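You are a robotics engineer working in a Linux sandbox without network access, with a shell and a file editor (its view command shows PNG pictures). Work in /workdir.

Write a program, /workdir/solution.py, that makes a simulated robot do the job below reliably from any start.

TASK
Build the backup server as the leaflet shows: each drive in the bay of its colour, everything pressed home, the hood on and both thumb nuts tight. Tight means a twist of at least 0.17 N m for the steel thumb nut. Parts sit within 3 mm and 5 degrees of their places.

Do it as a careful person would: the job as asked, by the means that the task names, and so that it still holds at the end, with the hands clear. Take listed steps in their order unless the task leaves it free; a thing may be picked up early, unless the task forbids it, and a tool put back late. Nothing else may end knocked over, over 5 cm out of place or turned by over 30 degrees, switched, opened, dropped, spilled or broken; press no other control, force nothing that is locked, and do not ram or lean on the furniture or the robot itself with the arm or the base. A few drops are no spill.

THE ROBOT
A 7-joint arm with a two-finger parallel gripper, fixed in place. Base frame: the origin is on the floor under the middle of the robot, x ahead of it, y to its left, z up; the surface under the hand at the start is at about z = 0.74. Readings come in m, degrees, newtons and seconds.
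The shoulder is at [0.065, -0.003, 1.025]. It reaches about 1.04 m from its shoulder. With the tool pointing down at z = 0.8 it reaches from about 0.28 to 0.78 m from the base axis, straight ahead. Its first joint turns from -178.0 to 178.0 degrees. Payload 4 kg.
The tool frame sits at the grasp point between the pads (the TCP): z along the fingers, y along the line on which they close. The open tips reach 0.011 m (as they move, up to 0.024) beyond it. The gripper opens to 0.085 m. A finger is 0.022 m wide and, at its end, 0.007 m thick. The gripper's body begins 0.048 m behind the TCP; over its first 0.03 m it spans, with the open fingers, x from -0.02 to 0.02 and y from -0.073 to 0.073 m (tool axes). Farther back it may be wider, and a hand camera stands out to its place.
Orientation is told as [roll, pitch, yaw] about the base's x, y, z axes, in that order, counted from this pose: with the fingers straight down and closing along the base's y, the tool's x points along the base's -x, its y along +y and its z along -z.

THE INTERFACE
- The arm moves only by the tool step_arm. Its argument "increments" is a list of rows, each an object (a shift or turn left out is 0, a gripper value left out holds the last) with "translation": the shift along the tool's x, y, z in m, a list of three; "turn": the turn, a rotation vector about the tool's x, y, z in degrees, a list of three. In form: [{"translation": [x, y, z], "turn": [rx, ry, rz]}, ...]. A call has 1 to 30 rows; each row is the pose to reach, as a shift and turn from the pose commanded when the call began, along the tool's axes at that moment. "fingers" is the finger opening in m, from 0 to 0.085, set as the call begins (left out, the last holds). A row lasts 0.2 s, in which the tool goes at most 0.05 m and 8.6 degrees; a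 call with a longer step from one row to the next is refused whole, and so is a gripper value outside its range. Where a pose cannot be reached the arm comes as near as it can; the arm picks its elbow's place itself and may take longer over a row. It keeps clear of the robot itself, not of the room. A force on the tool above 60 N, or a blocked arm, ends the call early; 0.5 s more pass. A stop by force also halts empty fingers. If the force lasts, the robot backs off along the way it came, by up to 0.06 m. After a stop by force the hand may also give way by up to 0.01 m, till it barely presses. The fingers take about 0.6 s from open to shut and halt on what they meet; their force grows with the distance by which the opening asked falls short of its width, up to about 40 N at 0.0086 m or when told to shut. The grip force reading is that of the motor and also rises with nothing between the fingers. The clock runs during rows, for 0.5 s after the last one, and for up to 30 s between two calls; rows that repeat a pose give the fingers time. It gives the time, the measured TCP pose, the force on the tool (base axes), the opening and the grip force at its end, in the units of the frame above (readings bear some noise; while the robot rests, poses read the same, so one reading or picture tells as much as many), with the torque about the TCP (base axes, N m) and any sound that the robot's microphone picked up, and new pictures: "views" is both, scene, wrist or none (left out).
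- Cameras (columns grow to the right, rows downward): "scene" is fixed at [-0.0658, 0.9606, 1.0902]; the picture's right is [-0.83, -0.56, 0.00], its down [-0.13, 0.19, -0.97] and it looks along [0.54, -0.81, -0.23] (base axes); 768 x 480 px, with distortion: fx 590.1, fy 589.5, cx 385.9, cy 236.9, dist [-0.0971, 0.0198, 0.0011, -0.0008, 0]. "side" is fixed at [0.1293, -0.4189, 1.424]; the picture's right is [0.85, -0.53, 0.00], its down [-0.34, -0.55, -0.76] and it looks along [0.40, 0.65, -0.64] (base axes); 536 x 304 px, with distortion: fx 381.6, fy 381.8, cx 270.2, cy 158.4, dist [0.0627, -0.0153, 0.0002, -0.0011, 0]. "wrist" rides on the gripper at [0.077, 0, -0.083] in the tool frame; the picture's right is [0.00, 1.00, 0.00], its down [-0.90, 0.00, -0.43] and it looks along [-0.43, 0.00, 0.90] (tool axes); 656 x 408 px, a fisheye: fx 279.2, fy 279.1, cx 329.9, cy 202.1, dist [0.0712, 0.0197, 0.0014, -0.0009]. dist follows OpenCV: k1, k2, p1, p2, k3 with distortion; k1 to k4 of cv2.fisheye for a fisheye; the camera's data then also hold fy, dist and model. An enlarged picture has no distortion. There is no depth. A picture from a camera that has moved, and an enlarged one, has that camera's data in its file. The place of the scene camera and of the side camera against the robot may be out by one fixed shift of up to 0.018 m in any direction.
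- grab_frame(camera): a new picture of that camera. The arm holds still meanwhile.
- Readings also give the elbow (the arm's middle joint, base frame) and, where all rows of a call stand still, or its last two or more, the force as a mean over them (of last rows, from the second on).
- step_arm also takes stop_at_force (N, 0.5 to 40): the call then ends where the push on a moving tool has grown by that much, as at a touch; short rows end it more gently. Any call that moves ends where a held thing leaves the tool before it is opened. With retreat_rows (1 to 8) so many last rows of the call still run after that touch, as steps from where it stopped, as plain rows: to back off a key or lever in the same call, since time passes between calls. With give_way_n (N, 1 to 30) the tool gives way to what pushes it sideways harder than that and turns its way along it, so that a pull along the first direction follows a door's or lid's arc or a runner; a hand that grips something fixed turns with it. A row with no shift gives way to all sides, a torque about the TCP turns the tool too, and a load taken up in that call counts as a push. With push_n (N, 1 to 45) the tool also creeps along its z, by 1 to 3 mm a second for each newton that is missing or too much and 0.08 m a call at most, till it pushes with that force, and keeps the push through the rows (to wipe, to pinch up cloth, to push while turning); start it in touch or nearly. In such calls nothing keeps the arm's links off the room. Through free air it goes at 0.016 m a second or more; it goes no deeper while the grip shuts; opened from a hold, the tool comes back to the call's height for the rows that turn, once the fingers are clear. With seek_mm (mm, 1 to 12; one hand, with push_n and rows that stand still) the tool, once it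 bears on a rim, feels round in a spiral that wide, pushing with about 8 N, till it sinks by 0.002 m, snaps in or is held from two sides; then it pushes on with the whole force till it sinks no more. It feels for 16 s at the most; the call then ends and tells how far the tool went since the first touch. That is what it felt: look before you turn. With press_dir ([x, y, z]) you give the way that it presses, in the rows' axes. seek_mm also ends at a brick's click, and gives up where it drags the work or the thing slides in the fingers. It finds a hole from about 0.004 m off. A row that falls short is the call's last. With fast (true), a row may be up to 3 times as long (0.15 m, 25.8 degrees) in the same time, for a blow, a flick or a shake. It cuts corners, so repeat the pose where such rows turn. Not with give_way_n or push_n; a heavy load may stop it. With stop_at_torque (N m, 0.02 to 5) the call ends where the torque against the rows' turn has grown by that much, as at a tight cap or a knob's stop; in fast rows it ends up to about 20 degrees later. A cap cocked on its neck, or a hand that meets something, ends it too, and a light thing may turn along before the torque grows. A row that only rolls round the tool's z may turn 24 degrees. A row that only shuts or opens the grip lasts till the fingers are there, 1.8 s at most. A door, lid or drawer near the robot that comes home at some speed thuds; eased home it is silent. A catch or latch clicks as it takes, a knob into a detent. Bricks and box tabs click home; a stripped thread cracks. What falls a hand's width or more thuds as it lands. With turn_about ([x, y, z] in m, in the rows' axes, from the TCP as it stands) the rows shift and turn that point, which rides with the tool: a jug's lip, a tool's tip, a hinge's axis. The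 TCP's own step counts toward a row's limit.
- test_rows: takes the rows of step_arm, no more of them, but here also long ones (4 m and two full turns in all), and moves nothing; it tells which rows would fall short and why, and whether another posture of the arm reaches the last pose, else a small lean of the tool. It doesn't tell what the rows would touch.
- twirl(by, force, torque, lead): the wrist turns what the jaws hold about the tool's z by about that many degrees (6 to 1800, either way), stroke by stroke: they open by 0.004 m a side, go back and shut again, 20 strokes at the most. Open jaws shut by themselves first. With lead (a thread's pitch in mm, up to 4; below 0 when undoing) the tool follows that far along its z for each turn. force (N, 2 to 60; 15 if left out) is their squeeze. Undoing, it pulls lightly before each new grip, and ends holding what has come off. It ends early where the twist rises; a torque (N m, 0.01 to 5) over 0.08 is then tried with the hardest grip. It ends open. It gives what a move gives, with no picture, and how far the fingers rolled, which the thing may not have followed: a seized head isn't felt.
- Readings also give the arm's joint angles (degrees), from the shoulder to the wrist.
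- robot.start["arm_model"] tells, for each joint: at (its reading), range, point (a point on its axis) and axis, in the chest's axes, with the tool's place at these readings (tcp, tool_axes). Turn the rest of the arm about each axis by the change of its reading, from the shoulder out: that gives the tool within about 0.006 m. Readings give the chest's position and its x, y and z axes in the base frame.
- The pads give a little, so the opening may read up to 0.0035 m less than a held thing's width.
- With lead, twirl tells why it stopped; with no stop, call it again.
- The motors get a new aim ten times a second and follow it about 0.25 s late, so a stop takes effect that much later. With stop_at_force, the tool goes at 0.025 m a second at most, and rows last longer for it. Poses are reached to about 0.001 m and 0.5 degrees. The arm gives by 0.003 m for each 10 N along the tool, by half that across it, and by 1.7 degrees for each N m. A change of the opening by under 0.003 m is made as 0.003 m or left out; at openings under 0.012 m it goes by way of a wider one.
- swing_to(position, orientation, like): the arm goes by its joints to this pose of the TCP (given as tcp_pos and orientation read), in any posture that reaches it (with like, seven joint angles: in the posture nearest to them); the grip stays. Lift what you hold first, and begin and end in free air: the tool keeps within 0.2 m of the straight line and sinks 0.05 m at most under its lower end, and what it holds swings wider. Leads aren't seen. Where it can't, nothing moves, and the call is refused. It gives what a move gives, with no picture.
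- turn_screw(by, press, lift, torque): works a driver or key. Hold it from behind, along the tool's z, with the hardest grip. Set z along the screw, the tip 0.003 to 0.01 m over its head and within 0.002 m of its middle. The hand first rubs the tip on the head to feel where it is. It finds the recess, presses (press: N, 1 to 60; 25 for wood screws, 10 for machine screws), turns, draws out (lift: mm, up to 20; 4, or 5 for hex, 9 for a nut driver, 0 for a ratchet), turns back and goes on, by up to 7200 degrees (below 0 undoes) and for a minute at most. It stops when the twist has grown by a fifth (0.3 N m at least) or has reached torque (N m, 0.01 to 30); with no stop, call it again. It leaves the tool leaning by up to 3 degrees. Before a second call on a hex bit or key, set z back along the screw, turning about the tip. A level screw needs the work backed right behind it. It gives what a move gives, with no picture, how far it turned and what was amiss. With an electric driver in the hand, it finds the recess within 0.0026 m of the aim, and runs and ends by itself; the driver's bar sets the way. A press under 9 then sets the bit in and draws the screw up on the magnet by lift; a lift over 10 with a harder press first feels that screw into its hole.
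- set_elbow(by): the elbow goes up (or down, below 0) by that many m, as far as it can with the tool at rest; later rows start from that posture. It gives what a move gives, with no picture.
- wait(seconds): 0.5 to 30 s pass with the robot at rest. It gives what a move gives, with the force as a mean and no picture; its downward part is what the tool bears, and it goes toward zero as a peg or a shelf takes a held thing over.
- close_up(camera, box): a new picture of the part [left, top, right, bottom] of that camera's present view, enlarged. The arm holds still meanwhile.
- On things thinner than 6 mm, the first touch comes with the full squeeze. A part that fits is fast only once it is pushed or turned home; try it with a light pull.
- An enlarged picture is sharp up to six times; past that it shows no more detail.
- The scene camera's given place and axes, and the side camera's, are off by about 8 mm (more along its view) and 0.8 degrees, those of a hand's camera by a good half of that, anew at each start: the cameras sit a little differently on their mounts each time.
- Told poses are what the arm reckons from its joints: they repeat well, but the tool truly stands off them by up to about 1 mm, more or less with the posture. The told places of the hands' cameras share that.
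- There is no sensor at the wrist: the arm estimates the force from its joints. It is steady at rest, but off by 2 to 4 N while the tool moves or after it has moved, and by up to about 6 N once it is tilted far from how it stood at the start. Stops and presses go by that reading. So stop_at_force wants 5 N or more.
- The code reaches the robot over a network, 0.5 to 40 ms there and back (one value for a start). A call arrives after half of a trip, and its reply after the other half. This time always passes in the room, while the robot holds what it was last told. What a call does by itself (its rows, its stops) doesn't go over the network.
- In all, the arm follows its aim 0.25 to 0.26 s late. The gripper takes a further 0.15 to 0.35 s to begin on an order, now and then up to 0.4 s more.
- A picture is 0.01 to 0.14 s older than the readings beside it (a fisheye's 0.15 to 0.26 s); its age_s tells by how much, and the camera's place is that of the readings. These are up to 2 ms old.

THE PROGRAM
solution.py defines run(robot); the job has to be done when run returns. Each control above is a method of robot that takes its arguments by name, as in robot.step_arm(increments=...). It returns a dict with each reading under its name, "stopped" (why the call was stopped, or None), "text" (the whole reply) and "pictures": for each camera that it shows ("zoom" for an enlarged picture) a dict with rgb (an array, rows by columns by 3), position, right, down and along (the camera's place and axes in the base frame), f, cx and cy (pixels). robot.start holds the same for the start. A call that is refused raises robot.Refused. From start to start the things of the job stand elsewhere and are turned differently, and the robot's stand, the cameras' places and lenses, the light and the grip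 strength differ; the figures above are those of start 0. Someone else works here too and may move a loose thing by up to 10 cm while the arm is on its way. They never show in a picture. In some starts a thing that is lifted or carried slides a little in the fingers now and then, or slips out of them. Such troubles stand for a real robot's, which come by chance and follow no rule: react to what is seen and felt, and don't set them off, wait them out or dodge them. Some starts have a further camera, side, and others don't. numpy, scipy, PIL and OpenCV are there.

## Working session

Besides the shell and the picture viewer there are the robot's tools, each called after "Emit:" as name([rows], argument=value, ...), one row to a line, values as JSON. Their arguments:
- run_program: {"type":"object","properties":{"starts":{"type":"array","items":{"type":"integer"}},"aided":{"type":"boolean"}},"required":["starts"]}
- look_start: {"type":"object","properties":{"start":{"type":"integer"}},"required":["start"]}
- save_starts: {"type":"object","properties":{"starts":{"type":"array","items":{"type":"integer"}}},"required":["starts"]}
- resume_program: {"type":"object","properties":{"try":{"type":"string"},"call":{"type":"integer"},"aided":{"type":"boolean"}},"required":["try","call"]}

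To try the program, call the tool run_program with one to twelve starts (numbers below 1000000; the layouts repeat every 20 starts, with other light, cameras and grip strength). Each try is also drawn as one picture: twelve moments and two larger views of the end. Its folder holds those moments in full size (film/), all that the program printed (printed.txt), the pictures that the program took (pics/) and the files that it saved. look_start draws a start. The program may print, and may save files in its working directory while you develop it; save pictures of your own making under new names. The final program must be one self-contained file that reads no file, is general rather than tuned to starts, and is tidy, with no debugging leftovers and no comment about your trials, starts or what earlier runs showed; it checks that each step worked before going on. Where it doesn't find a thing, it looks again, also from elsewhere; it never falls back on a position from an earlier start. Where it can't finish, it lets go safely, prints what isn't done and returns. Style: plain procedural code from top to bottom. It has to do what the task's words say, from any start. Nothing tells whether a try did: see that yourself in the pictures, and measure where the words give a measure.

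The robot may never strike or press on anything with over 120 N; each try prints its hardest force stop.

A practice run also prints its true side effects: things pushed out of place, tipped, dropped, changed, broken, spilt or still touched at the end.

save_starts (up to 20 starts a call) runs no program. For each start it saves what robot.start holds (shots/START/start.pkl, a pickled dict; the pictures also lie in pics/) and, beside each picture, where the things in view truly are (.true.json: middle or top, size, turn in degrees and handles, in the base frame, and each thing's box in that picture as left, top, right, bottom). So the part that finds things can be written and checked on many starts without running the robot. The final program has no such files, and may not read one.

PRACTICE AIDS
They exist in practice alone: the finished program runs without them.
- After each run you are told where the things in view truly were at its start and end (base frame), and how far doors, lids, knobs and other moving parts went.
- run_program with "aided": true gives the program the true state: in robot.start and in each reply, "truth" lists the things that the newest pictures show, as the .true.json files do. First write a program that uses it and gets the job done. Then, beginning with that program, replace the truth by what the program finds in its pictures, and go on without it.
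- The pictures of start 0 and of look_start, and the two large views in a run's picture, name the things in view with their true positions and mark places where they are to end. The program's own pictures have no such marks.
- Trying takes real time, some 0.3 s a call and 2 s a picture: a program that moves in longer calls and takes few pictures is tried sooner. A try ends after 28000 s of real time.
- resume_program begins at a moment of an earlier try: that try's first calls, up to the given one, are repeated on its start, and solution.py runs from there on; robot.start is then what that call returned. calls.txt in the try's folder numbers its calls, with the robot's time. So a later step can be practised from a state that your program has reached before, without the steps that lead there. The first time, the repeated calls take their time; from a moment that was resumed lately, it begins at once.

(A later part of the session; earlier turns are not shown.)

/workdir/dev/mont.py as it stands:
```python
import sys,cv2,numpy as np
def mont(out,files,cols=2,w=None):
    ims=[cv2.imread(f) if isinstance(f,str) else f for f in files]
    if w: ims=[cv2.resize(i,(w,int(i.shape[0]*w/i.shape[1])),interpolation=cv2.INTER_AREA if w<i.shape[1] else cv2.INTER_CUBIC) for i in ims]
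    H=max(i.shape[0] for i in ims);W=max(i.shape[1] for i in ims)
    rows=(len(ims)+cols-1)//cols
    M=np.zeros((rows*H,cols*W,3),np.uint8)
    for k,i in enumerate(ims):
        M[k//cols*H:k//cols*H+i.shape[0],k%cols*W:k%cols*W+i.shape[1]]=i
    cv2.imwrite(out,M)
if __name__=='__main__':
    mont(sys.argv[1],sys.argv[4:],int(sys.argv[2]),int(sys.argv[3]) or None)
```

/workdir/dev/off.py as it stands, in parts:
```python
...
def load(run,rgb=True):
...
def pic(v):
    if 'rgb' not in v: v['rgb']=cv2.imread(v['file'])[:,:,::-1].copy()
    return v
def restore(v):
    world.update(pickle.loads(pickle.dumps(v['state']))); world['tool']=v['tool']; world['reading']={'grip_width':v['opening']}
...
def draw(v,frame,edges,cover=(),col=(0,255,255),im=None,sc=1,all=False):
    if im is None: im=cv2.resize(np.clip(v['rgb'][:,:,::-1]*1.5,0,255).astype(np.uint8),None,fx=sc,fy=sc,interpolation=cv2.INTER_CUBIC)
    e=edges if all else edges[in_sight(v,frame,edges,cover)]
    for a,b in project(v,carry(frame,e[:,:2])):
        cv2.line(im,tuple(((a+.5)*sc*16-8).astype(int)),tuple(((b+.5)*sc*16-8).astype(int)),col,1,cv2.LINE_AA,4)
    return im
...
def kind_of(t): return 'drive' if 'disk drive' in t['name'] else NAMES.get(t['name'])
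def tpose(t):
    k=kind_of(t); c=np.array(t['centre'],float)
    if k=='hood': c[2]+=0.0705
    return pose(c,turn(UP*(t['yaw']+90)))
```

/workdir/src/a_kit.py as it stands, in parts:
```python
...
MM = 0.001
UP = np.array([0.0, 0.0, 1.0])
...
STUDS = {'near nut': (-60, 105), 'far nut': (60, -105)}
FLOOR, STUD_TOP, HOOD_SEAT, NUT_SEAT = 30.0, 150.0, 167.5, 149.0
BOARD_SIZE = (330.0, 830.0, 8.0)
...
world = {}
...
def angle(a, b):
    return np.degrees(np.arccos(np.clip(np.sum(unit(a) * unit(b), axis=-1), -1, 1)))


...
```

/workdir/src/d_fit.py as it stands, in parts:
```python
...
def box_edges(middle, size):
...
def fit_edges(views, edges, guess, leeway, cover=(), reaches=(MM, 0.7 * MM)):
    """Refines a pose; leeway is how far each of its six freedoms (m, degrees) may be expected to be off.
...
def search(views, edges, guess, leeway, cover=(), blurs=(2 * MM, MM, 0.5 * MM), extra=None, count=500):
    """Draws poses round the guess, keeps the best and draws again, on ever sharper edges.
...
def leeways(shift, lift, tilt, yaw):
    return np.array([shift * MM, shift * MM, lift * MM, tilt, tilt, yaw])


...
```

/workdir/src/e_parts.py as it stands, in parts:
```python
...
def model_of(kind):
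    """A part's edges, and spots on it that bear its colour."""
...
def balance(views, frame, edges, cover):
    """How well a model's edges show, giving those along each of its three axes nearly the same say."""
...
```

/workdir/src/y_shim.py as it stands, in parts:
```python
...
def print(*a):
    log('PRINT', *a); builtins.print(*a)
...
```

Emit:
run_program(starts=[0,1,2,3,4,5], aided=true)

```text
start 0: the program ran to its end; ended at 1364 s after 513 calls; force stops 0; side effects: none; picture: runs/019_start0/film.png
truly, at the start (base frame, m): cooling fan middle [0.382, 0.218, 0.778], turned -86.0 degrees; dust filter middle [0.4, -0.035, 0.785], turned -90.0 degrees; clear server hood middle [0.53, 0.513, 0.825], turned -90.0 degrees; memory module middle [0.385, 0.45, 0.763], turned -90.0 degrees; memory module middle [0.335, 0.45, 0.763], turned -90.0 degrees; heat sink middle [0.417, 0.537, 0.764], turned -14.0 degrees; boot stick middle [0.4, -0.105, 0.77], turned -90.0 degrees; red disk drive middle [0.545, 0.003, 0.798], turned -90.0 degrees; orange disk drive middle [0.545, -0.138, 0.798], turned -90.0 degrees; yellow disk drive middle [0.545, -0.091, 0.798], turned -90.0 degrees; green disk drive middle [0.545, 0.05, 0.798], turned -90.0 degrees; blue disk drive middle [0.545, -0.044, 0.798], turned -90.0 degrees; steel thumb nut middle [0.394, 0.276, 0.755], turned -66.0 degrees; steel thumb nut middle [0.462, -0.033, 0.755], turned -135.0 degrees; blue work board middle [0.46, 0.23, 0.753], turned -90.0 degrees; server base middle [0.51, 0.23, 0.823], turned -90.0 degrees
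truly, at the end (base frame, m): cooling fan middle [0.528, 0.16, 0.808], turned -91.0 degrees; dust filter middle [0.528, 0.129, 0.816], turned -89.0 degrees; clear server hood middle [0.51, 0.23, 0.839], turned -90.0 degrees; memory module middle [0.479, 0.282, 0.793], turned -90.0 degrees; memory module middle [0.452, 0.282, 0.793], turned -90.0 degrees; heat sink middle [0.465, 0.2, 0.794], turned -90.0 degrees; boot stick middle [0.46, 0.14, 0.8], turned -89.0 degrees; red disk drive middle [0.538, 0.328, 0.828], turned -89.0 degrees; orange disk drive middle [0.538, 0.295, 0.828], turned -90.0 degrees; yellow disk drive middle [0.538, 0.262, 0.828], turned -91.0 degrees; green disk drive middle [0.538, 0.229, 0.828], turned -90.0 degrees; blue disk drive middle [0.538, 0.196, 0.828], turned -90.0 degrees; steel thumb nut middle [0.449, 0.336, 0.896], turned -103.0 degrees; steel thumb nut middle [0.571, 0.124, 0.896], turned -149.0 degrees; server leaflet middle [0.744, 0.197, 0.873], turned -93.0 degrees; server base middle [0.51, 0.23, 0.823], turned -90.0 degrees
The server is built.

start 1: the program ran to its end; ended at 1117 s after 564 calls; force stops 0; side effects: none; picture: runs/019_start1/film.png
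truly, at the start (base frame, m): cooling fan middle [0.564, -0.086, 0.778], turned -34.0 degrees; dust filter middle [0.5, -0.135, 0.785], turned -90.0 degrees; clear server hood middle [0.63, 0.413, 0.825], turned -90.0 degrees; memory module middle [0.485, 0.35, 0.763], turned -90.0 degrees; memory module middle [0.435, 0.35, 0.763], turned -90.0 degrees; heat sink middle [0.506, 0.464, 0.764], turned -64.0 degrees; boot stick middle [0.5, -0.205, 0.77], turned -90.0 degrees; red disk drive middle [0.645, -0.097, 0.798], turned -90.0 degrees; orange disk drive middle [0.645, -0.238, 0.798], turned -90.0 degrees; yellow disk drive middle [0.645, -0.191, 0.798], turned -90.0 degrees; green disk drive middle [0.645, -0.05, 0.798], turned -90.0 degrees; blue disk drive middle [0.645, -0.144, 0.798], turned -90.0 degrees; steel thumb nut middle [0.384, 0.11, 0.749], turned -41.0 degrees; steel thumb nut middle [0.442, 0.035, 0.755], turned 100.0 degrees; blue work board middle [0.56, 0.13, 0.753], turned -90.0 degrees; server base middle [0.61, 0.13, 0.823], turned -90.0 degrees
truly, at the end (base frame, m): cooling fan middle [0.628, 0.06, 0.808], turned -91.0 degrees; dust filter middle [0.628, 0.029, 0.816], turned -90.0 degrees; clear server hood middle [0.61, 0.13, 0.839], turned -91.0 degrees; memory module middle [0.579, 0.182, 0.793], turned -90.0 degrees; memory module middle [0.552, 0.182, 0.793], turned -90.0 degrees; heat sink middle [0.565, 0.1, 0.794], turned -90.0 degrees; boot stick middle [0.56, 0.04, 0.8], turned -89.0 degrees; red disk drive middle [0.639, 0.228, 0.828], turned -90.0 degrees; orange disk drive middle [0.638, 0.195, 0.828], turned -90.0 degrees; yellow disk drive middle [0.638, 0.162, 0.828], turned -90.0 degrees; green disk drive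 middle [0.638, 0.129, 0.828], turned -90.0 degrees; blue disk drive middle [0.638, 0.096, 0.828], turned -91.0 degrees; steel thumb nut middle [0.384, 0.109, 0.749], turned -40.0 degrees; steel thumb nut middle [0.442, 0.035, 0.755], turned 100.0 degrees; server leaflet middle [0.873, 0.158, 0.873], turned -88.0 degrees; server base middle [0.61, 0.13, 0.823], turned -90.0 degrees
Not done: hood, near nut, far nut.

start 2: the program ran to its end; ended at 970 s after 482 calls; force stops 0; side effects: none; picture: runs/019_start2/film.png
truly, at the start (base frame, m): cooling fan middle [0.399, 0.132, 0.778], turned 4.0 degrees; dust filter middle [0.45, 0.015, 0.785], turned -90.0 degrees; clear server hood middle [0.58, 0.563, 0.825], turned -90.0 degrees; memory module middle [0.435, 0.5, 0.763], turned -90.0 degrees; memory module middle [0.385, 0.5, 0.763], turned -90.0 degrees; heat sink middle [0.42, 0.61, 0.764], turned -90.0 degrees; boot stick middle [0.45, -0.055, 0.77], turned -90.0 degrees; red disk drive middle [0.595, 0.053, 0.798], turned -90.0 degrees; orange disk drive middle [0.595, -0.088, 0.798], turned -90.0 degrees; yellow disk drive middle [0.595, -0.041, 0.798], turned -90.0 degrees; green disk drive middle [0.595, 0.1, 0.798], turned -90.0 degrees; blue disk drive middle [0.595, 0.006, 0.798], turned -90.0 degrees; steel thumb nut middle [0.347, 0.368, 0.755], turned 28.0 degrees; steel thumb nut middle [0.515, 0.052, 0.755], turned 37.0 degrees; duster middle [0.727, -0.242, 0.756], its own corners [[0.853, -0.163, 0.741], [0.766, -0.223, 0.74], [0.664, -0.309, 0.741], [0.789, -0.279, 0.758]], 27% lying open
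truly, at the end (base frame, m): cooling fan middle [0.578, 0.21, 0.809], turned -91.0 degrees; dust filter middle [0.578, 0.179, 0.816], turned -91.0 degrees; clear server hood middle [0.56, 0.28, 0.839], turned -90.0 degrees; memory module middle [0.529, 0.332, 0.793], turned -90.0 degrees; memory module middle [0.502, 0.332, 0.793], turned -90.0 degrees; heat sink middle [0.515, 0.25, 0.794], turned -90.0 degrees; boot stick middle [0.51, 0.19, 0.8], turned -90.0 degrees; red disk drive middle [0.588, 0.378, 0.828], turned -90.0 degrees; orange disk drive middle [0.588, 0.345, 0.828], turned -91.0 degrees; yellow disk drive middle [0.588, 0.312, 0.828], turned -90.0 degrees; green disk drive middle [0.588, 0.279, 0.828], turned -90.0 degrees; blue disk drive middle [0.588, 0.246, 0.828], turned -90.0 degrees; steel thumb nut middle [0.347, 0.368, 0.755], turned 28.0 degrees; steel thumb nut middle [0.515, 0.052, 0.755], turned 37.0 degrees; server leaflet middle [0.825, 0.31, 0.873], turned -103.0 degrees; server base middle [0.56, 0.28, 0.823], turned -90.0 degrees
Not done: hood, near nut, far nut.

start 3: the program ran to its end; ended at 1088 s after 542 calls; force stops 0; side effects: none; picture: runs/019_start3/film.png
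truly, at the start (base frame, m): cooling fan middle [0.402, 0.122, 0.778], turned 36.0 degrees; dust filter middle [0.45, -0.035, 0.785], turned -90.0 degrees; clear server hood middle [0.615, 0.546, 0.825], turned -175.0 degrees; memory module middle [0.435, 0.45, 0.763], turned -90.0 degrees; memory module middle [0.385, 0.45, 0.763], turned -90.0 degrees; heat sink middle [0.427, 0.524, 0.764], turned -101.0 degrees; boot stick middle [0.45, -0.105, 0.77], turned -90.0 degrees; red disk drive middle [0.595, 0.003, 0.798], turned -90.0 degrees; orange disk drive middle [0.595, -0.138, 0.798], turned -90.0 degrees; yellow disk drive middle [0.595, -0.091, 0.798], turned -90.0 degrees; green disk drive middle [0.595, 0.05, 0.798], turned -90.0 degrees; blue disk drive middle [0.595, -0.044, 0.798], turned -90.0 degrees; steel thumb nut middle [0.33, 0.365, 0.747], turned -170.0 degrees; steel thumb nut middle [0.446, 0.201, 0.755], turned -43.0 degrees; blue work board middle [0.51, 0.23, 0.753], turned -90.0 degrees; server base middle [0.56, 0.23, 0.823], turned -90.0 degrees
truly, at the end (base frame, m): cooling fan middle [0.578, 0.16, 0.808], turned 90.0 degrees; dust filter middle [0.577, 0.129, 0.816], turned -90.0 degrees; clear server hood middle [0.56, 0.23, 0.839], turned -90.0 degrees; memory module middle [0.529, 0.282, 0.793], turned -90.0 degrees; memory module middle [0.502, 0.282, 0.793], turned -90.0 degrees; heat sink middle [0.515, 0.2, 0.794], turned -90.0 degrees; boot stick middle [0.51, 0.14, 0.8], turned -90.0 degrees; red disk drive middle [0.588, 0.328, 0.828], turned -90.0 degrees; orange disk drive middle [0.588, 0.295, 0.828], turned -90.0 degrees; yellow disk drive middle [0.588, 0.262, 0.828], turned -90.0 degrees; green disk drive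 middle [0.588, 0.229, 0.828], turned -90.0 degrees; blue disk drive middle [0.588, 0.196, 0.828], turned -90.0 degrees; steel thumb nut middle [0.33, 0.365, 0.747], turned -170.0 degrees; steel thumb nut middle [0.446, 0.201, 0.755], turned -43.0 degrees; server leaflet middle [0.816, 0.193, 0.873], turned -97.0 degrees; server base middle [0.56, 0.23, 0.823], turned -90.0 degrees
Not done: hood, near nut, far nut.

start 4: the program ran to its end; ended at 989 s after 509 calls; force stops 0; side effects: none; picture: runs/019_start4/film.png
truly, at the start (base frame, m): cooling fan middle [0.389, 0.172, 0.778], turned 161.0 degrees; dust filter middle [0.45, 0.015, 0.785], turned -90.0 degrees; clear server hood middle [0.58, 0.563, 0.825], turned -90.0 degrees; memory module middle [0.435, 0.5, 0.763], turned -90.0 degrees; memory module middle [0.385, 0.5, 0.763], turned -90.0 degrees; heat sink middle [0.456, 0.603, 0.764], turned -101.0 degrees; boot stick middle [0.45, -0.055, 0.77], turned -90.0 degrees; red disk drive middle [0.595, 0.053, 0.798], turned -90.0 degrees; orange disk drive middle [0.595, -0.088, 0.798], turned -90.0 degrees; yellow disk drive middle [0.595, -0.041, 0.798], turned -90.0 degrees; green disk drive middle [0.595, 0.1, 0.798], turned -90.0 degrees; blue disk drive middle [0.595, 0.006, 0.798], turned -90.0 degrees; steel thumb nut middle [0.332, 0.534, 0.747], turned -25.0 degrees; steel thumb nut middle [0.507, 0.061, 0.755], turned 44.0 degrees; server base middle [0.56, 0.28, 0.823], turned -90.0 degrees; blue work board middle [0.51, 0.28, 0.753], turned -90.0 degrees
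truly, at the end (base frame, m): cooling fan middle [0.579, 0.21, 0.808], turned 90.0 degrees; dust filter middle [0.579, 0.179, 0.816], turned -91.0 degrees; clear server hood middle [0.561, 0.28, 0.843], turned -90.0 degrees; memory module middle [0.53, 0.332, 0.793], turned -90.0 degrees; memory module middle [0.503, 0.332, 0.793], turned -90.0 degrees; heat sink middle [0.516, 0.25, 0.794], turned -90.0 degrees; boot stick middle [0.51, 0.19, 0.8], turned -90.0 degrees; red disk drive middle [0.589, 0.378, 0.828], turned -90.0 degrees; orange disk drive middle [0.589, 0.345, 0.828], turned -90.0 degrees; yellow disk drive middle [0.589, 0.312, 0.828], turned -90.0 degrees; green disk drive middle [0.589, 0.279, 0.828], turned -91.0 degrees; blue disk drive middle [0.589, 0.246, 0.828], turned -89.0 degrees; steel thumb nut middle [0.332, 0.534, 0.747], turned -25.0 degrees; steel thumb nut middle [0.507, 0.061, 0.755], turned 44.0 degrees; server leaflet middle [0.797, 0.264, 0.873], turned -94.0 degrees; server base middle [0.561, 0.28, 0.823], turned -90.0 degrees
Not done: hood, near nut, far nut.

start 5: the program ran to its end; ended at 1336 s after 643 calls; force stops 0; side effects: none; picture: runs/019_start5/film.png
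truly, at the start (base frame, m): cooling fan middle [0.505, 0.168, 0.778], turned 83.0 degrees; dust filter middle [0.45, 0.065, 0.785], turned -90.0 degrees; clear server hood middle [0.58, 0.613, 0.825], turned -90.0 degrees; memory module middle [0.435, 0.55, 0.763], turned -90.0 degrees; memory module middle [0.385, 0.55, 0.763], turned -90.0 degrees; heat sink middle [0.423, 0.45, 0.764], turned 75.0 degrees; boot stick middle [0.45, -0.005, 0.77], turned -90.0 degrees; red disk drive middle [0.595, 0.103, 0.798], turned -90.0 degrees; orange disk drive middle [0.595, -0.038, 0.798], turned -90.0 degrees; yellow disk drive middle [0.595, 0.009, 0.798], turned -90.0 degrees; green disk drive middle [0.595, 0.15, 0.798], turned -90.0 degrees; blue disk drive middle [0.595, 0.056, 0.798], turned -90.0 degrees; steel thumb nut middle [0.335, 0.277, 0.749], turned 149.0 degrees; steel thumb nut middle [0.411, 0.248, 0.755], turned 38.0 degrees; blue work board middle [0.51, 0.33, 0.753], turned -90.0 degrees; server base middle [0.56, 0.33, 0.823], turned -90.0 degrees
truly, at the end (base frame, m): cooling fan middle [0.579, 0.26, 0.808], turned 90.0 degrees; dust filter middle [0.578, 0.229, 0.816], turned -90.0 degrees; clear server hood middle [0.56, 0.33, 0.839], turned -90.0 degrees; memory module middle [0.529, 0.382, 0.793], turned -89.0 degrees; memory module middle [0.502, 0.382, 0.793], turned -89.0 degrees; heat sink middle [0.515, 0.3, 0.794], turned 90.0 degrees; boot stick middle [0.51, 0.24, 0.8], turned -89.0 degrees; red disk drive middle [0.588, 0.428, 0.828], turned -90.0 degrees; orange disk drive middle [0.588, 0.395, 0.828], turned -90.0 degrees; yellow disk drive middle [0.588, 0.362, 0.828], turned -90.0 degrees; green disk drive middle [0.588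, 0.329, 0.828], turned -90.0 degrees; blue disk drive middle [0.588, 0.296, 0.828], turned -90.0 degrees; steel thumb nut middle [0.335, 0.277, 0.749], turned 149.0 degrees; steel thumb nut middle [0.411, 0.248, 0.755], turned 38.0 degrees; server leaflet middle [0.795, 0.235, 0.873], turned -91.0 degrees; server base middle [0.56, 0.33, 0.823], turned -90.0 degrees
Not done: hood, near nut, far nut.
```

```bash
cd /workdir && for s in 0 4 1; do echo "#### $s"; sed -n '/INSTALL hood/,$p' runs/019_start$s/log.txt | grep -v -E "PIC |fingers=0.085" | cut -c1-230 | sed -e 's/J \[[^]]*\]//' -e 's/increme=//' | sed -n '/PICK_UP hood/,$p' | head -$((s==0?34:24)); done
```

```text
#### 0
[417 919s] PICK_UP hood ok 
[418 922s]    step_ 16 t835 [ 509.1  226.4 1089.2] [0.2, 7.3, -90.4] F [0.4, -0.7, -3.6] w16.1   
[419 923s] IN_HAND hood ERR [ 0.4 -2.6  1. ] dyaw -0.4 tilt 0/1
[420 924s]    step_ 2 stop_at=12.0 t837 [ 509.5  228.4 1070.2] [-0.2, 6.9, -90.0] F [0.4, -2.4, -3.9] w16.1   
[421 925s] IN_HAND hood ERR [ 0.2 -2.2 -0.1] dyaw 0.0 tilt 0/0
[421 925s] MEASURE_IN_HAND hood was: ERR [ 0.2 -2.2 -0.1] dyaw 0.0 tilt 0/0 now: ERR [ 0.2 -3.2 -2. ] dyaw 0.0 tilt 1/0 
[422 926s]    step_ 2 stop_at=12.0 t838 [ 509.6  227.  1062.7] [0.2, 7.2, -89.9] F [1.0, -0.5, -2.8] w16.1   
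[423 931s]    step_ 30 stop_at=7.0 t845 [509.  227.3 942.8] [-0.3, 6.9, -90.0] F [-0.3, -0.2, -2.8] w16.1   
[424 934s]    step_ 5 stop_at=7.0 t846 [509.9 226.3 932.7] [-0.2, 6.8, -89.9] F [-1.1, 0.5, -6.8] w16.1  stopped in row 5: the force on the tool changed by as much as was aske 
[425 938s]    step_ 10 push_n=40.0 give_wa=2.0 t849 [510.  225.9 921.4] [0.8, 6.9, -90.5] F [-4.0, -1.1, 35.0] w16.1   
[426 940s]    step_ 6 push_n=2.0 give_wa=2.0 t850 [509.5 225.9 921.6] [0.8, 6.8, -90.6] F [-0.1, 2.4, 0.1] w16.1   
[427 942s]    step_ 2 fingers=0.022 t852 [509.4 223.6 920.7] [1.5, 6.7, -91.5] F [-0.4, 0.3, 1.2] w22.3   
[428 943s]    step_ 4 stop_at=12.0 t854 [509.5 224.6 961.2] [1.6, 6.7, -91.6] F [0.7, -0.8, 1.3] w22.3   
[428 943s] INSERT hood latched False [ 0.  -1.8 -6. ] 
[432 947s] FOLLOW_BASE [509.7 229.5 747.6] y-0.2 t[0. 0.] ERR [-0.3 -0.6 -0.4] dyaw -0.2 tilt 0/0 
[432 947s] CLOSEST_FIT  . hood n1 0.50 ERR [ 1.5 -1.1  0.6] dyaw -0.5 tilt 2/0 
[432 947s] IN_SEAT hood -5.0 ERR [-0.3 -0.5  6.3] dyaw -0.2 tilt 0/0 
[432 947s] === DONE hood
[432 947s] === INSTALL near nut
[436 953s] CLOSEST_FIT  . near nut n6000 0.86 ERR [ 0.1 -0.2  0.9] dyaw -1.5 tilt 0/0 
[436 953s] CLOSEST_FIT  . near nut n1 0.86 ERR [ 0.1 -0.2  0.9] dyaw -1.9 tilt 1/0 
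[436 953s] RECOGNISE near nut 0.90 [394.1 275.8 755.8] y-157.5 t[0. 0.] ERR [ 0.1 -0.2  0.8] dyaw -1.5 tilt 0/0 
[436 956s] PLAN near nut ('cost 0.9', '[389.3 277.8 778.8] y-22.5 t[ -5.7 -13.9]', 'w 23 open 37', 'twist 30', 'None') 3s
[437 959s]    step_ 2 fingers=0.0374 t871 [430.7 213.9 967.5] [-16.9, -7.2, -120.6] F [-1.9, -1.1, 0.2] w37.5   
[438 962s]    step_ 20 t876 [389.6 278.1 956.8] [0.2, -15.1, -22.8] F [-1.4, -1.0, -0.1] w37.5   
[439 965s]    step_ 5 stop_at=12.0 t882 [388.5 277.6 809.5] [0.1, -15.0, -22.4] F [0.2, -1.8, 1.8] w37.5   
[440 966s] STILL_THERE near nut True ERR [ 0.1 -0.2  0.8] dyaw -31.5 tilt 0/0 
[441 966s]    step_ 2 t883 [389.5 277.3 799.1] [-0.2, -14.8, -22.4] F [0.5, -0.5, 1.9] w37.5   
[442 967s]    step_ 3 stop_at=9.0 t885 [388.8 278.7 778.7] [0.1, -15.1, -22.5] F [0.2, -0.5, 2.2] w37.5   
[443 968s]    step_ 2 fingers=0.0 t886 [388.8 278.6 778.8] [0.1, -15.1, -22.5] F [0.1, -0.9, 2.4] w23.9   
[444 969s] IN_HAND near nut ERR [0.4 0.3 0.8] dyaw -31.5 tilt 0/0
[445 971s]    step_ 4 stop_at=20.0 t888 [389.2 278.3 808.8] [0.1, -15.1, -22.5] F [-0.1, -1.3, -0.6] w23.9   
[445 971s] PICK_UP near nut ok 
[446 973s]    step_ 11 t891 [445.9 338.8 962.4] [0.0, -14.8, -45.2] F [-0.9, -0.8, -0.5] w23.9   
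#### 4
[377 889s] PICK_UP hood ok 
[378 893s]    step_ 16 t746 [ 560.   273.4 1090.2] [0.0, 21.9, -90.2] F [-0.5, -1.2, -6.5] w16.0   
[379 893s] IN_HAND hood ERR [0.  0.  0.1] dyaw -0.2 tilt 0/0
[380 895s]    step_ 3 stop_at=12.0 t748 [ 560.9  273.5 1069.9] [-0.1, 21.8, -89.8] F [-0.2, -0.6, -7.4] w16.0   
[381 896s] IN_HAND hood ERR [-0.3 -0.  -0.2] dyaw 0.2 tilt 0/0
[381 896s] MEASURE_IN_HAND hood was: ERR [-0.3 -0.  -0.2] dyaw 0.2 tilt 0/0 now: ERR [ 0.4 -0.5 -2.4] dyaw 0.4 tilt 1/0 
[382 897s]    step_ 2 stop_at=12.0 t749 [ 560.9  272.8 1061.6] [0.1, 22.2, -89.7] F [0.3, 0.1, -6.7] w16.0   
[383 903s]    step_ 30 stop_at=7.0 t756 [560.2 273.8 943.1] [0.0, 22.1, -90.2] F [-0.8, 0.0, -6.0] w16.0   
[384 905s]    step_ 5 stop_at=7.0 t757 [560.9 273.1 931.3] [0.0, 22.2, -90.1] F [0.5, -1.0, -7.7] w16.0  stopped in row 5: the force on the tool changed by as much as was aske 
[385 909s]    step_ 10 push_n=40.0 give_wa=2.0 t760 [560.6 272.6 920.1] [1.7, 23.8, -89.0] F [-2.2, -0.9, 33.4] w16.0   
[386 912s]    step_ 6 push_n=2.0 give_wa=2.0 t761 [560.6 272.7 920.2] [1.5, 23.6, -89.3] F [1.5, 1.7, -0.8] w16.0   
[387 914s]    step_ 2 fingers=0.022 t764 [560.6 272.7 920.3] [1.4, 23.5, -89.3] F [0.4, 0.1, -1.3] w21.5   
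[388 916s]    step_ 4 stop_at=12.0 t766 [558.8 271.  956.5] [1.9, 23.3, -89.1] F [-0.5, 0.1, -2.1] w21.5   
[388 916s] INSERT hood latched False [ 0.2 -0.3 -6.5] 
[392 920s] FOLLOW_BASE [560.8 279.8 747.3] y-0.3 t[-0.  0.] ERR [ 0.8 -0.2 -0.7] dyaw -0.3 tilt 0/0 
[392 921s] CLOSEST_FIT  . hood n1 0.56 ERR [-9.6 -0.7  3.7] dyaw -0.3 tilt 6/0 
[392 921s] IN_SEAT hood None ERR [-0.2 -0.2  5.8] dyaw -0.3 tilt 0/0 
[396 926s] CLOSEST_FIT  . hood n6000 0.46 ERR [ 6.   5.5 20. ] dyaw -0.1 tilt 0/0 
[396 926s] CLOSEST_FIT  . hood n1 0.46 ERR [-20.5   6.7  21.6] dyaw -0.0 tilt 20/0 
[396 927s] CLOSEST_FIT  . hood n50000 0.55 ERR [ 23.6  51.7 -41.7] dyaw 69.7 tilt 98/0 
[396 927s] RECOGNISE hood 0.56 [566.7 285.1 929.5] y179.9 t[ 0.3 -0.2] ERR [ 6.   5.5 20. ] dyaw -0.1 tilt 0/0 
[396 928s] PLAN hood ('cost 0.1', '[566.6 285.  941.4] y-90.1 t[ 0.3 -0.2]', 'w 16 open 30', 'twist 0', 'None') 0s
[397 930s]    step_ 2 fingers=0.03 t781 [ 588.7  230.9 1060.1] [-17.5, 4.2, -119.9] F [-1.6, -0.6, -2.7] w30.0   
[398 931s]    step_ 8 t783 [566.2 284.7 982.3] [0.4, 0.2, -90.1] F [0.2, 1.4, -0.9] w30.0   
#### 1
[379 930s] PICK_UP hood ok 
[380 933s]    step_ 16 t773 [ 609.9  125.1 1091.3] [0.1, 14.5, -90.2] F [0.7, 1.1, -5.3] w16.1   
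[381 934s] IN_HAND hood ERR [ 0.1 -0.6  3. ] dyaw -0.2 tilt 1/0
[382 935s]    step_ 3 stop_at=12.0 t774 [ 610.   125.4 1070.2] [0.1, 15.2, -89.7] F [-0.6, -0.1, -5.0] w16.1   
[383 936s] IN_HAND hood ERR [ 0.1 -0.3  2.9] dyaw 0.3 tilt 0/1
[383 936s] MEASURE_IN_HAND hood was: ERR [ 0.1 -0.3  2.9] dyaw 0.3 tilt 0/1 now: ERR [  0.8 -15.   -7. ] dyaw -0.0 tilt 12/1 
[384 937s]    step_ 2 stop_at=12.0 t776 [ 611.   126.  1062.1] [0.1, 15.2, -89.7] F [-1.0, 1.8, -5.5] w16.1   
[385 942s]    step_ 30 stop_at=7.0 t782 [610.8 125.3 943.2] [0.0, 15.1, -90.2] F [-1.2, 0.5, -4.0] w16.1   
[386 944s]    step_ 5 stop_at=7.0 t784 [610.4 125.2 934.6] [-0.1, 14.7, -90.2] F [-0.6, 1.4, -8.1] w16.1  stopped in row 4: the force on the tool changed by as much as was aske 
[387 959s]    step_ 10 push_n=8.0 seek_mm=4.0 t792 [610.5 125.5 924.3] [-0.4, 14.5, -91.4] F [-1.3, 1.0, -1.6] w16.4  stopped in row 10: it sank and bears again, or is held from two sides; ['
[388 963s]    step_ 10 push_n=40.0 give_wa=2.0 t794 [610.1 125.2 924. ] [0.7, 15.5, -91.0] F [-1.8, 0.7, 35.1] w16.1   
[389 966s]    step_ 6 push_n=2.0 give_wa=2.0 t796 [610.2 125.2 924.1] [0.3, 15.4, -91.1] F [2.0, 2.5, -2.0] w16.1   
[390 968s]    step_ 2 fingers=0.022 t797 [610.3 125.2 924.2] [0.3, 15.4, -90.9] F [0.2, 1.7, 1.2] w21.7   
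[391 969s]    step_ 4 stop_at=12.0 t800 [610.1 124.8 963.8] [0.3, 15.4, -92.3] F [-1.0, 1.6, 1.2] w21.7   
[391 969s] INSERT hood latched False [-0.4 -0.2 -3.2] 
[395 974s] FOLLOW_BASE [610.1 129.3 747.4] y-0.0 t[0. 0.] ERR [ 0.1 -0.7 -0.6] dyaw -0.0 tilt 0/0 
[395 975s] CLOSEST_FIT  . hood n1 0.43 ERR [-3.8 -0.8 -0.8] dyaw 0.6 tilt 3/0 
[395 975s] IN_SEAT hood None ERR [ 0.1 -0.7  6. ] dyaw 1.0 tilt 0/0 
[399 982s] CLOSEST_FIT  . hood n6000 0.46 ERR [-1.6 -2.8  8.3] dyaw 0.7 tilt 0/0 
[399 983s] CLOSEST_FIT  . hood n1 0.59 ERR [-20.1  -3.3   5.2] dyaw 0.4 tilt 15/0 
[399 985s] CLOSEST_FIT  . hood n50000 0.52 ERR [ 42.9 -32.8  32.6] dyaw -53.5 tilt 132/0 
[399 985s] RECOGNISE hood 0.59 [608.  127.  912.3] y179.4 t[-0.3 14.8] ERR [-20.1  -3.3   5.2] dyaw 0.4 tilt 15/0 (3s)
[399 986s] PLAN hood ('cost 0.5', '[611.  127.1 923.9] y-90.6 t[-0.3 14.8]', 'w 16 open 30', 'twist 0', 'None') 0s
[400 988s]    step_ 2 fingers=0.03 t816 [ 616.9  101.1 1071. ] [-10.0, -3.6, -150.6] F [-0.4, -2.0, 1.2] w30.4   
```

```bash
cd /workdir && for s in 0 1 2 3 4 5; do echo "#### $s"; grep -E "^\[[0-9]+ [0-9]+s\] (IN_HAND|STILL_THERE .* False|LOSE|PICK_UP .* FAILED|PRESS_ON|IN_SEAT .* None)" runs/019_start$s/log.txt | python -c "
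import sys,re,numpy as np
for l in sys.stdin:
    m=re.search(r'ERR \[(.*?)\] dyaw (\S+) tilt (\d+)/(\d+)',l)
    if 'IN_HAND' in l and m:
        e=np.array(m.group(1).split(),float)
        if np.hypot(*e[:2])<1.8 and abs(e[2])<2.2 and abs(int(m.group(3))-int(m.group(4)))<3: continue
    print(l.strip()[:130])
" | head -14; done
```

```text
#### 0
[44 145s] LOSE far memory LOST
[44 145s] PICK_UP far memory FAILED
[82 247s] PRESS_ON_TOP far memory
[188 458s] IN_HAND heat sink ERR [ 0.  -0.4  5.7] dyaw 0.4 tilt 0/0
[391 848s] IN_HAND red drive ERR [0.2 0.2 5.1] dyaw -0.0 tilt 0/0
[393 850s] IN_HAND red drive ERR [-0.3  0.5  4.7] dyaw -0.0 tilt 0/0
[416 917s] IN_HAND hood ERR [-0.2 -2.   0.3] dyaw -0.1 tilt 0/0
[419 923s] IN_HAND hood ERR [ 0.4 -2.6  1. ] dyaw -0.4 tilt 0/1
[421 925s] IN_HAND hood ERR [ 0.2 -2.2 -0.1] dyaw 0.0 tilt 0/0
#### 1
[185 522s] PRESS_ON_TOP fan
[235 607s] IN_HAND blue drive ERR [-0.  -0.3 15.4] dyaw 0.3 tilt 0/0
[237 609s] IN_HAND blue drive ERR [ 0.5  0.3 15.9] dyaw -0.2 tilt 0/0
[323 797s] IN_HAND orange drive ERR [-1.4  0.1 20. ] dyaw 0.2 tilt 0/0
[325 799s] IN_HAND orange drive ERR [-1.3 -0.3 19.7] dyaw 0.1 tilt 0/0
[381 934s] IN_HAND hood ERR [ 0.1 -0.6  3. ] dyaw -0.2 tilt 1/0
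[383 936s] IN_HAND hood ERR [ 0.1 -0.3  2.9] dyaw 0.3 tilt 0/1
[395 975s] IN_SEAT hood None ERR [ 0.1 -0.7  6. ] dyaw 1.0 tilt 0/0
[402 991s] STILL_THERE hood False ERR [-20.1  -3.3   5.2] dyaw 0.4 tilt 15/0
[402 991s] PICK_UP hood FAILED
[406 996s] IN_SEAT hood None ERR [-0.1 -1.   6. ] dyaw 1.0 tilt 0/0
[456 1115s] PICK_UP hood FAILED
[508 1218s] PICK_UP hood FAILED
[537 1275s] STILL_THERE hood False ERR [ 83.3 -81.3 -14. ] dyaw 0.8 tilt 0/0
#### 2
[326 832s] IN_HAND orange drive ERR [-0.3 -0.6  2.9] dyaw -0.2 tilt 0/0
[328 834s] IN_HAND orange drive ERR [-0.6 -0.4  3.1] dyaw -0.2 tilt 0/0
[379 926s] IN_HAND hood ERR [ 0.2 -2.3  0.2] dyaw -0.3 tilt 0/0
[384 935s] IN_HAND hood ERR [ 0.2 -2.  -0.1] dyaw 0.1 tilt 0/0
[396 992s] IN_SEAT hood None ERR [-0.6 -0.5  6.2] dyaw -0.4 tilt 0/0
[423 1060s] STILL_THERE hood False ERR [138.  -53.  -26.5] dyaw -18.8 tilt 1/0
[423 1060s] PICK_UP hood FAILED
[450 1126s] STILL_THERE hood False ERR [134.2 -36.9 -24.5] dyaw -12.9 tilt 0/0
[450 1126s] PICK_UP hood FAILED
[477 1185s] STILL_THERE hood False ERR [127.2 -52.3 -18.8] dyaw -10.9 tilt 1/0
[477 1185s] PICK_UP hood FAILED
#### 3
[134 401s] LOSE heat sink LOST
[201 553s] PRESS_ON_TOP fan
[250 632s] IN_HAND blue drive ERR [-0.8 -0.3  7.1] dyaw 0.5 tilt 0/0
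[252 634s] IN_HAND blue drive ERR [-0.7  0.   7. ] dyaw -0.1 tilt 0/0
[309 774s] IN_HAND yellow drive ERR [-1.4 -0.3  4.8] dyaw -0.3 tilt 0/0
[311 776s] IN_HAND yellow drive ERR [-1.2 -0.1  5.3] dyaw -0.3 tilt 0/0
[407 954s] IN_SEAT hood None ERR [-1.5 -0.6  7. ] dyaw -0.1 tilt 0/0
#### 4
[185 492s] PRESS_ON_TOP fan
[392 921s] IN_SEAT hood None ERR [-0.2 -0.2  5.8] dyaw -0.3 tilt 0/0
[399 932s] STILL_THERE hood False ERR [ 6.   5.5 20. ] dyaw -0.1 tilt 0/0
[399 932s] PICK_UP hood FAILED
[403 936s] IN_SEAT hood None ERR [-0.4 -0.1  5.8] dyaw -0.2 tilt 0/0
[414 953s] IN_HAND hood ERR [18.6  0.3 -1.8] dyaw -0.3 tilt 15/0
[418 960s] LOSE hood LOST
[418 960s] PICK_UP hood FAILED
[422 964s] IN_SEAT hood None ERR [-0.4  0.   1.8] dyaw -0.2 tilt 0/0
#### 5
[136 413s] LOSE heat sink LOST
[136 413s] PICK_UP heat sink FAILED
[171 472s] PICK_UP fan FAILED
[222 597s] PRESS_ON_TOP fan
[359 843s] IN_HAND orange drive ERR [1.  0.2 2.7] dyaw 0.1 tilt 0/0
[361 845s] IN_HAND orange drive ERR [ 0.8 -0.   3. ] dyaw -0.4 tilt 0/0
[388 893s] IN_HAND red drive ERR [-0.1  0.2  2.4] dyaw 0.1 tilt 0/0
[390 895s] IN_HAND red drive ERR [0.5 0.3 3.3] dyaw -0.4 tilt 0/1
[428 967s] IN_SEAT hood None ERR [ 0.5 -0.4  6.2] dyaw -0.2 tilt 0/0
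```

```bash
cd /workdir && sed -i 's/HOOD_SEAT, NUT_SEAT = 30.0, 150.0, 167.5, 149.0/HOOD_SEAT, NUT_SEAT = 30.0, 150.0, 161.5, 148.0/' src/a_kit.py && cd dev && cat > v3.py <<'EOF'
from off import *
ims=[]
for run in sys.argv[1:]:
    V=load(run,rgb=False)
    n=0
    for k,v in enumerate(V):
        if 'name' in v:
            restore(v); T=v['tool']@v['held']; kind=world['parts'][v['name']]['kind']
            ts=[tpose(t) for t in v['truth'] if kind_of(t)==kind]
            if ts:
                d=min((t[:3,3]-T[:3,3] for t in ts),key=np.linalg.norm)
                if 2.5e-3<np.linalg.norm(d)<.04 and v['tag'][2]=='bring_over' and V[k-1].get('name')==v['name'] and V[k-1]['tag'][2]=='bring_over': print(run[-2:],v['name'],'lean %.0f'%angle(v['tool'][:3,2],-UP),'world',np.round(d*1e3,1),'tool',np.round(d@v['tool'][:3,:3]*1e3,1))
        if 'in_seat' in v['tag'] and v['state']['parts']['red drive']['home'] and n<2 and len(ims)<6:
            n+=1
            pic(v); restore(v)
            t=[t for t in v['truth'] if kind_of(t)=='hood'][0]
            im=draw(v,tpose(t),model_of('hood')[0]) if len(ims)%2 else np.clip(v['rgb'][:,:,::-1]*1.5,0,255).astype(np.uint8)
            ims.append(im)
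mont('/workdir/v/a.png',ims,3)
EOF
python v3.py ../runs/019_start{0,1,2,3,4,5}
```

```text
t0 heat sink lean 0 world [-0.   0.4 -5.7] tool [0.  0.4 5.7]
t0 red drive lean 0 world [ 0.3 -0.5 -4.7] tool [0.3 0.5 4.7]
t1 blue drive lean 0 world [ -0.5  -0.3 -15.9] tool [-0.5  0.3 15.9]
t1 orange drive lean 0 world [  1.3   0.3 -19.7] tool [ 1.3 -0.3 19.7]
t1 hood lean 15 world [-0.   0.6 -2.9] tool [-0.2 -0.   2.9]
t2 orange drive lean 0 world [ 0.6  0.4 -3.1] tool [ 0.6 -0.4  3.1]
t3 blue drive lean 0 world [ 0.7 -0.  -7. ] tool [0.7 0.  7. ]
t3 yellow drive lean 0 world [ 1.2  0.1 -5.3] tool [ 1.2 -0.1  5.3]
t5 orange drive lean 0 world [-0.8  0.  -3. ] tool [-0.8  0.   3. ]
t5 red drive lean 0 world [-0.5 -0.3 -3.3] tool [-0.6  0.3  3.3]
```

View /workdir/v/a.png

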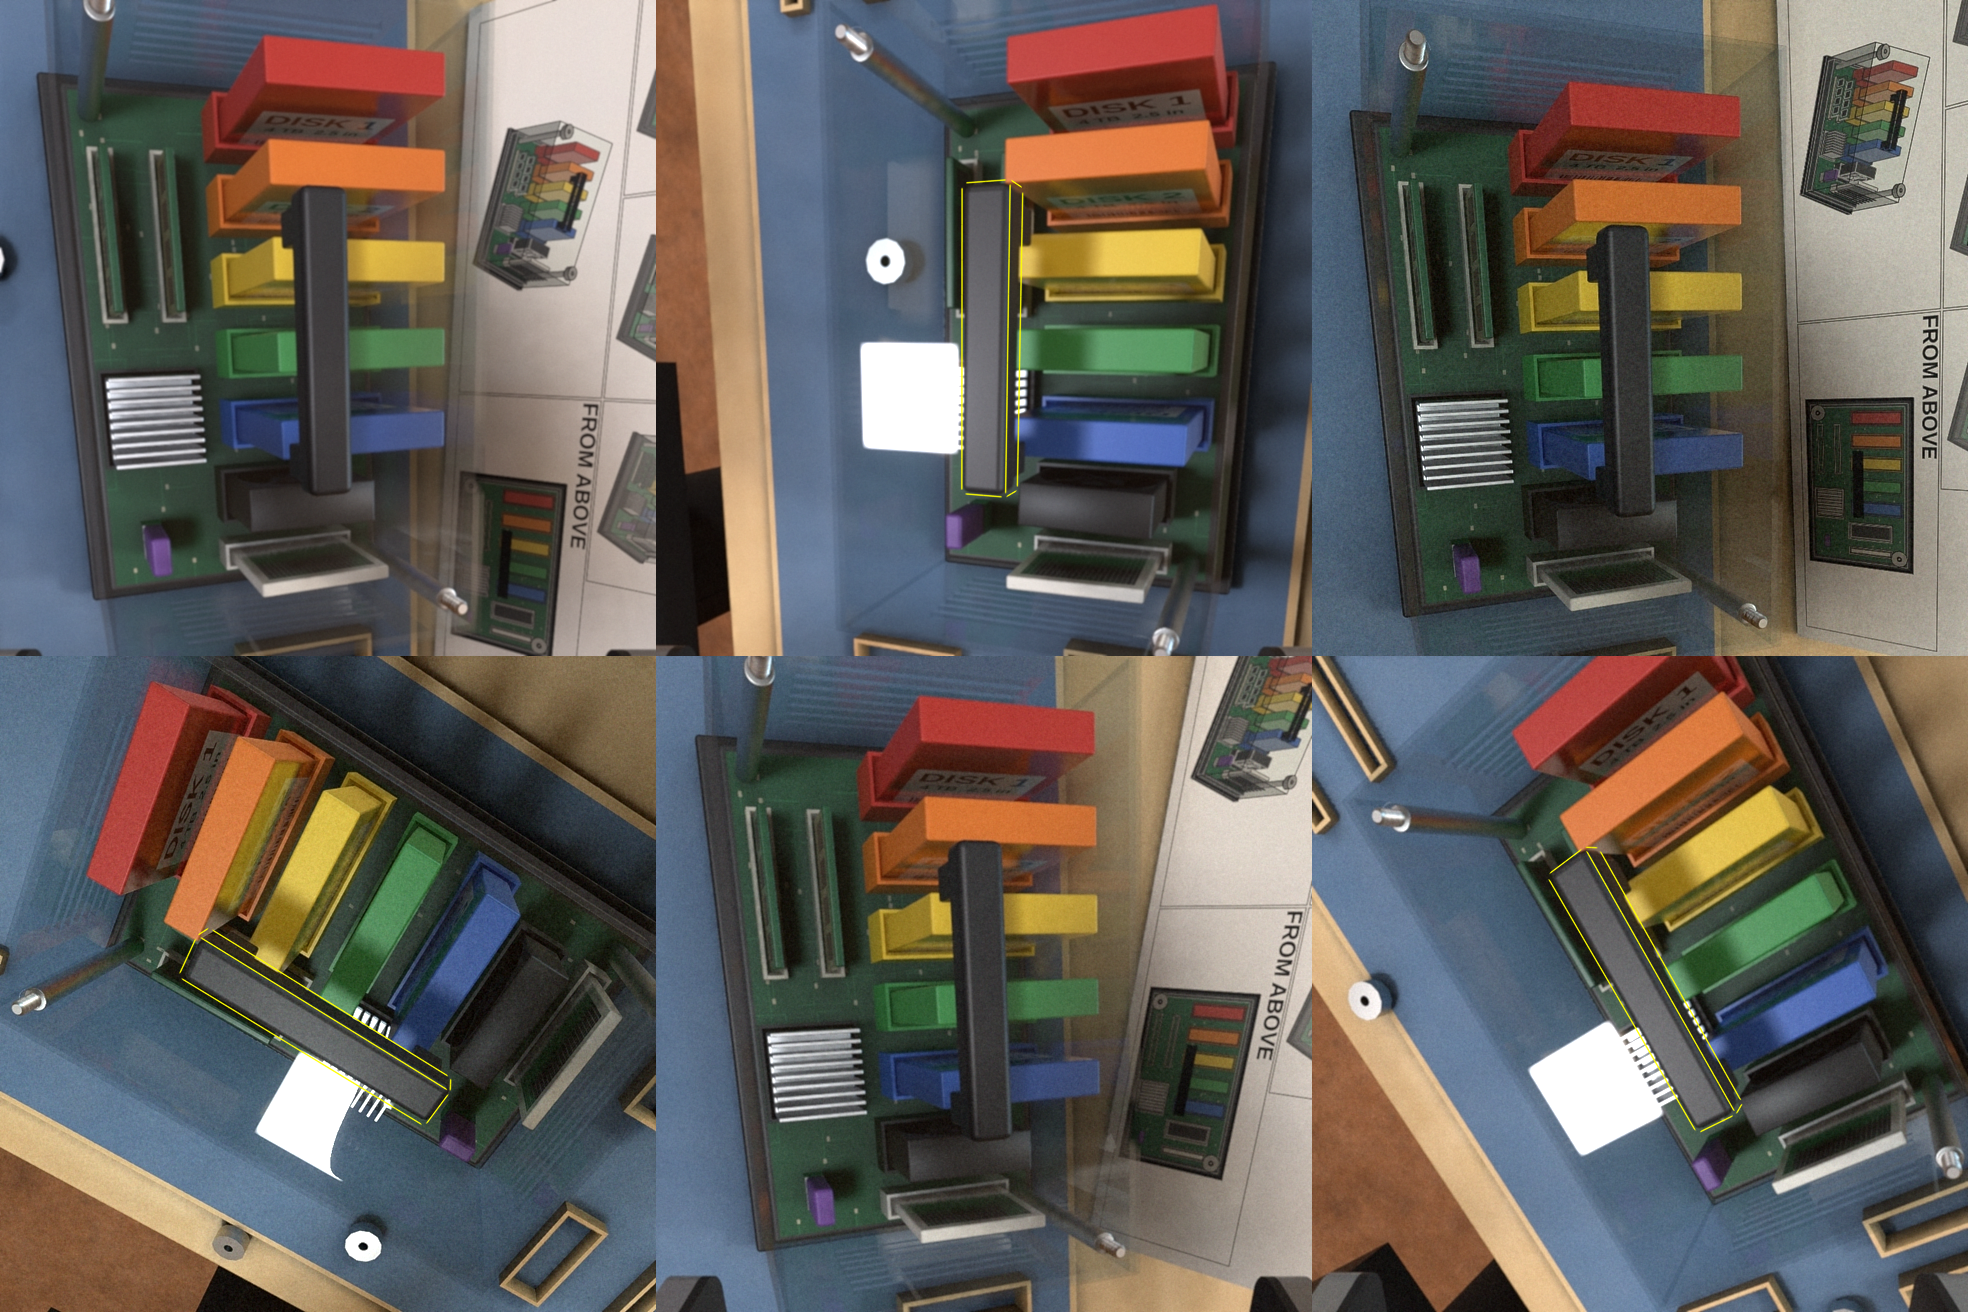

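```bash
cd /workdir/dev && cat > v4.py <<'EOF'
from off import *
pairs=[]
for run in sys.argv[1:]:
    V=load(run,rgb=False); n=0
    for k,v in enumerate(V[:-1]):
        st=v['state']
        if v['tag'][:2]==['look','look_round'] and V[k+1]['tag'][:3]==v['tag'][:3] and V[k+1]['call']==v['call']+2 and st['parts']['red drive']['home'] and not st['parts']['hood']['home'] and n<2:
            t=[t for t in v['truth'] if kind_of(t)=='hood']
            if t and t[0]['tilt']<1 and (not pairs or pairs[-1][0][1] is not v): pairs.append(([pic(v),pic(V[k+1])],tpose(t[0]))); n+=1
print(len(pairs))
def score(size,dz=0,show=False):
    edges=np.array(box_edges(np.array([0,0,dz]),np.array(size,float))); out=[]
    for views,T in pairs:
        restore(views[0])
        near,_=search(views,edges,T,leeways(.7,.7,.1,.3),(),(MM,.5*MM),count=60)
        fr,share=fit_edges(views,edges,near,leeways(1,1,.2,.5))
        out.append([share,1.5*balance(views,fr,edges,()),*((fr-T)[:3,3]*1e3)])
    out=np.array(out)
    if show: print(np.round(out,2))
    return np.round(out.mean(0),2),np.round(out.std(0),2)
for size in [(16,100,13),(15,99,12),(14.4,98.6,11),(14,98,10),(13,97,11),(15,99,10),(15,99,8),(14.4,98.6,13),(14,98,12),(12,96,12)]:
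    print(size,*score(size))
EOF
python v4.py ../runs/019_start{0,1,2,3,4,5}
```

```text
12
(16, 100, 13) [ 0.55  0.45  0.26 -0.11 -0.46] [0.1  0.11 0.56 0.71 1.  ]
(15, 99, 12) [ 0.71  0.71  0.15 -0.25  0.01] [0.05 0.09 0.64 0.24 0.68]
(14.4, 98.6, 11) [ 0.76  0.81  0.25 -0.31  0.1 ] [0.06 0.08 0.54 0.32 0.65]
(14, 98, 10) [ 0.82  0.81  0.26 -0.11 -0.38] [0.06 0.07 0.47 0.33 0.98]
(13, 97, 11) [ 0.71  0.78 -0.07  0.07  0.29] [0.07 0.08 0.36 0.31 0.85]
(15, 99, 10) [ 0.75  0.76  0.04 -0.28  0.01] [0.05 0.09 0.59 0.22 0.59]
(15, 99, 8) [ 0.75  0.73 -0.01 -0.24 -0.61] [0.13 0.09 0.65 0.25 0.51]
(14.4, 98.6, 13) [ 0.86  0.81  0.18 -0.28 -0.02] [0.04 0.08 0.66 0.28 0.69]
(14, 98, 12) [ 0.81  0.83  0.37 -0.36  0.09] [0.05 0.08 0.54 0.37 1.13]
(12, 96, 12) [ 0.68  0.64 -0.42  0.18  0.44] [0.06 0.08 0.53 0.32 0.39]
```

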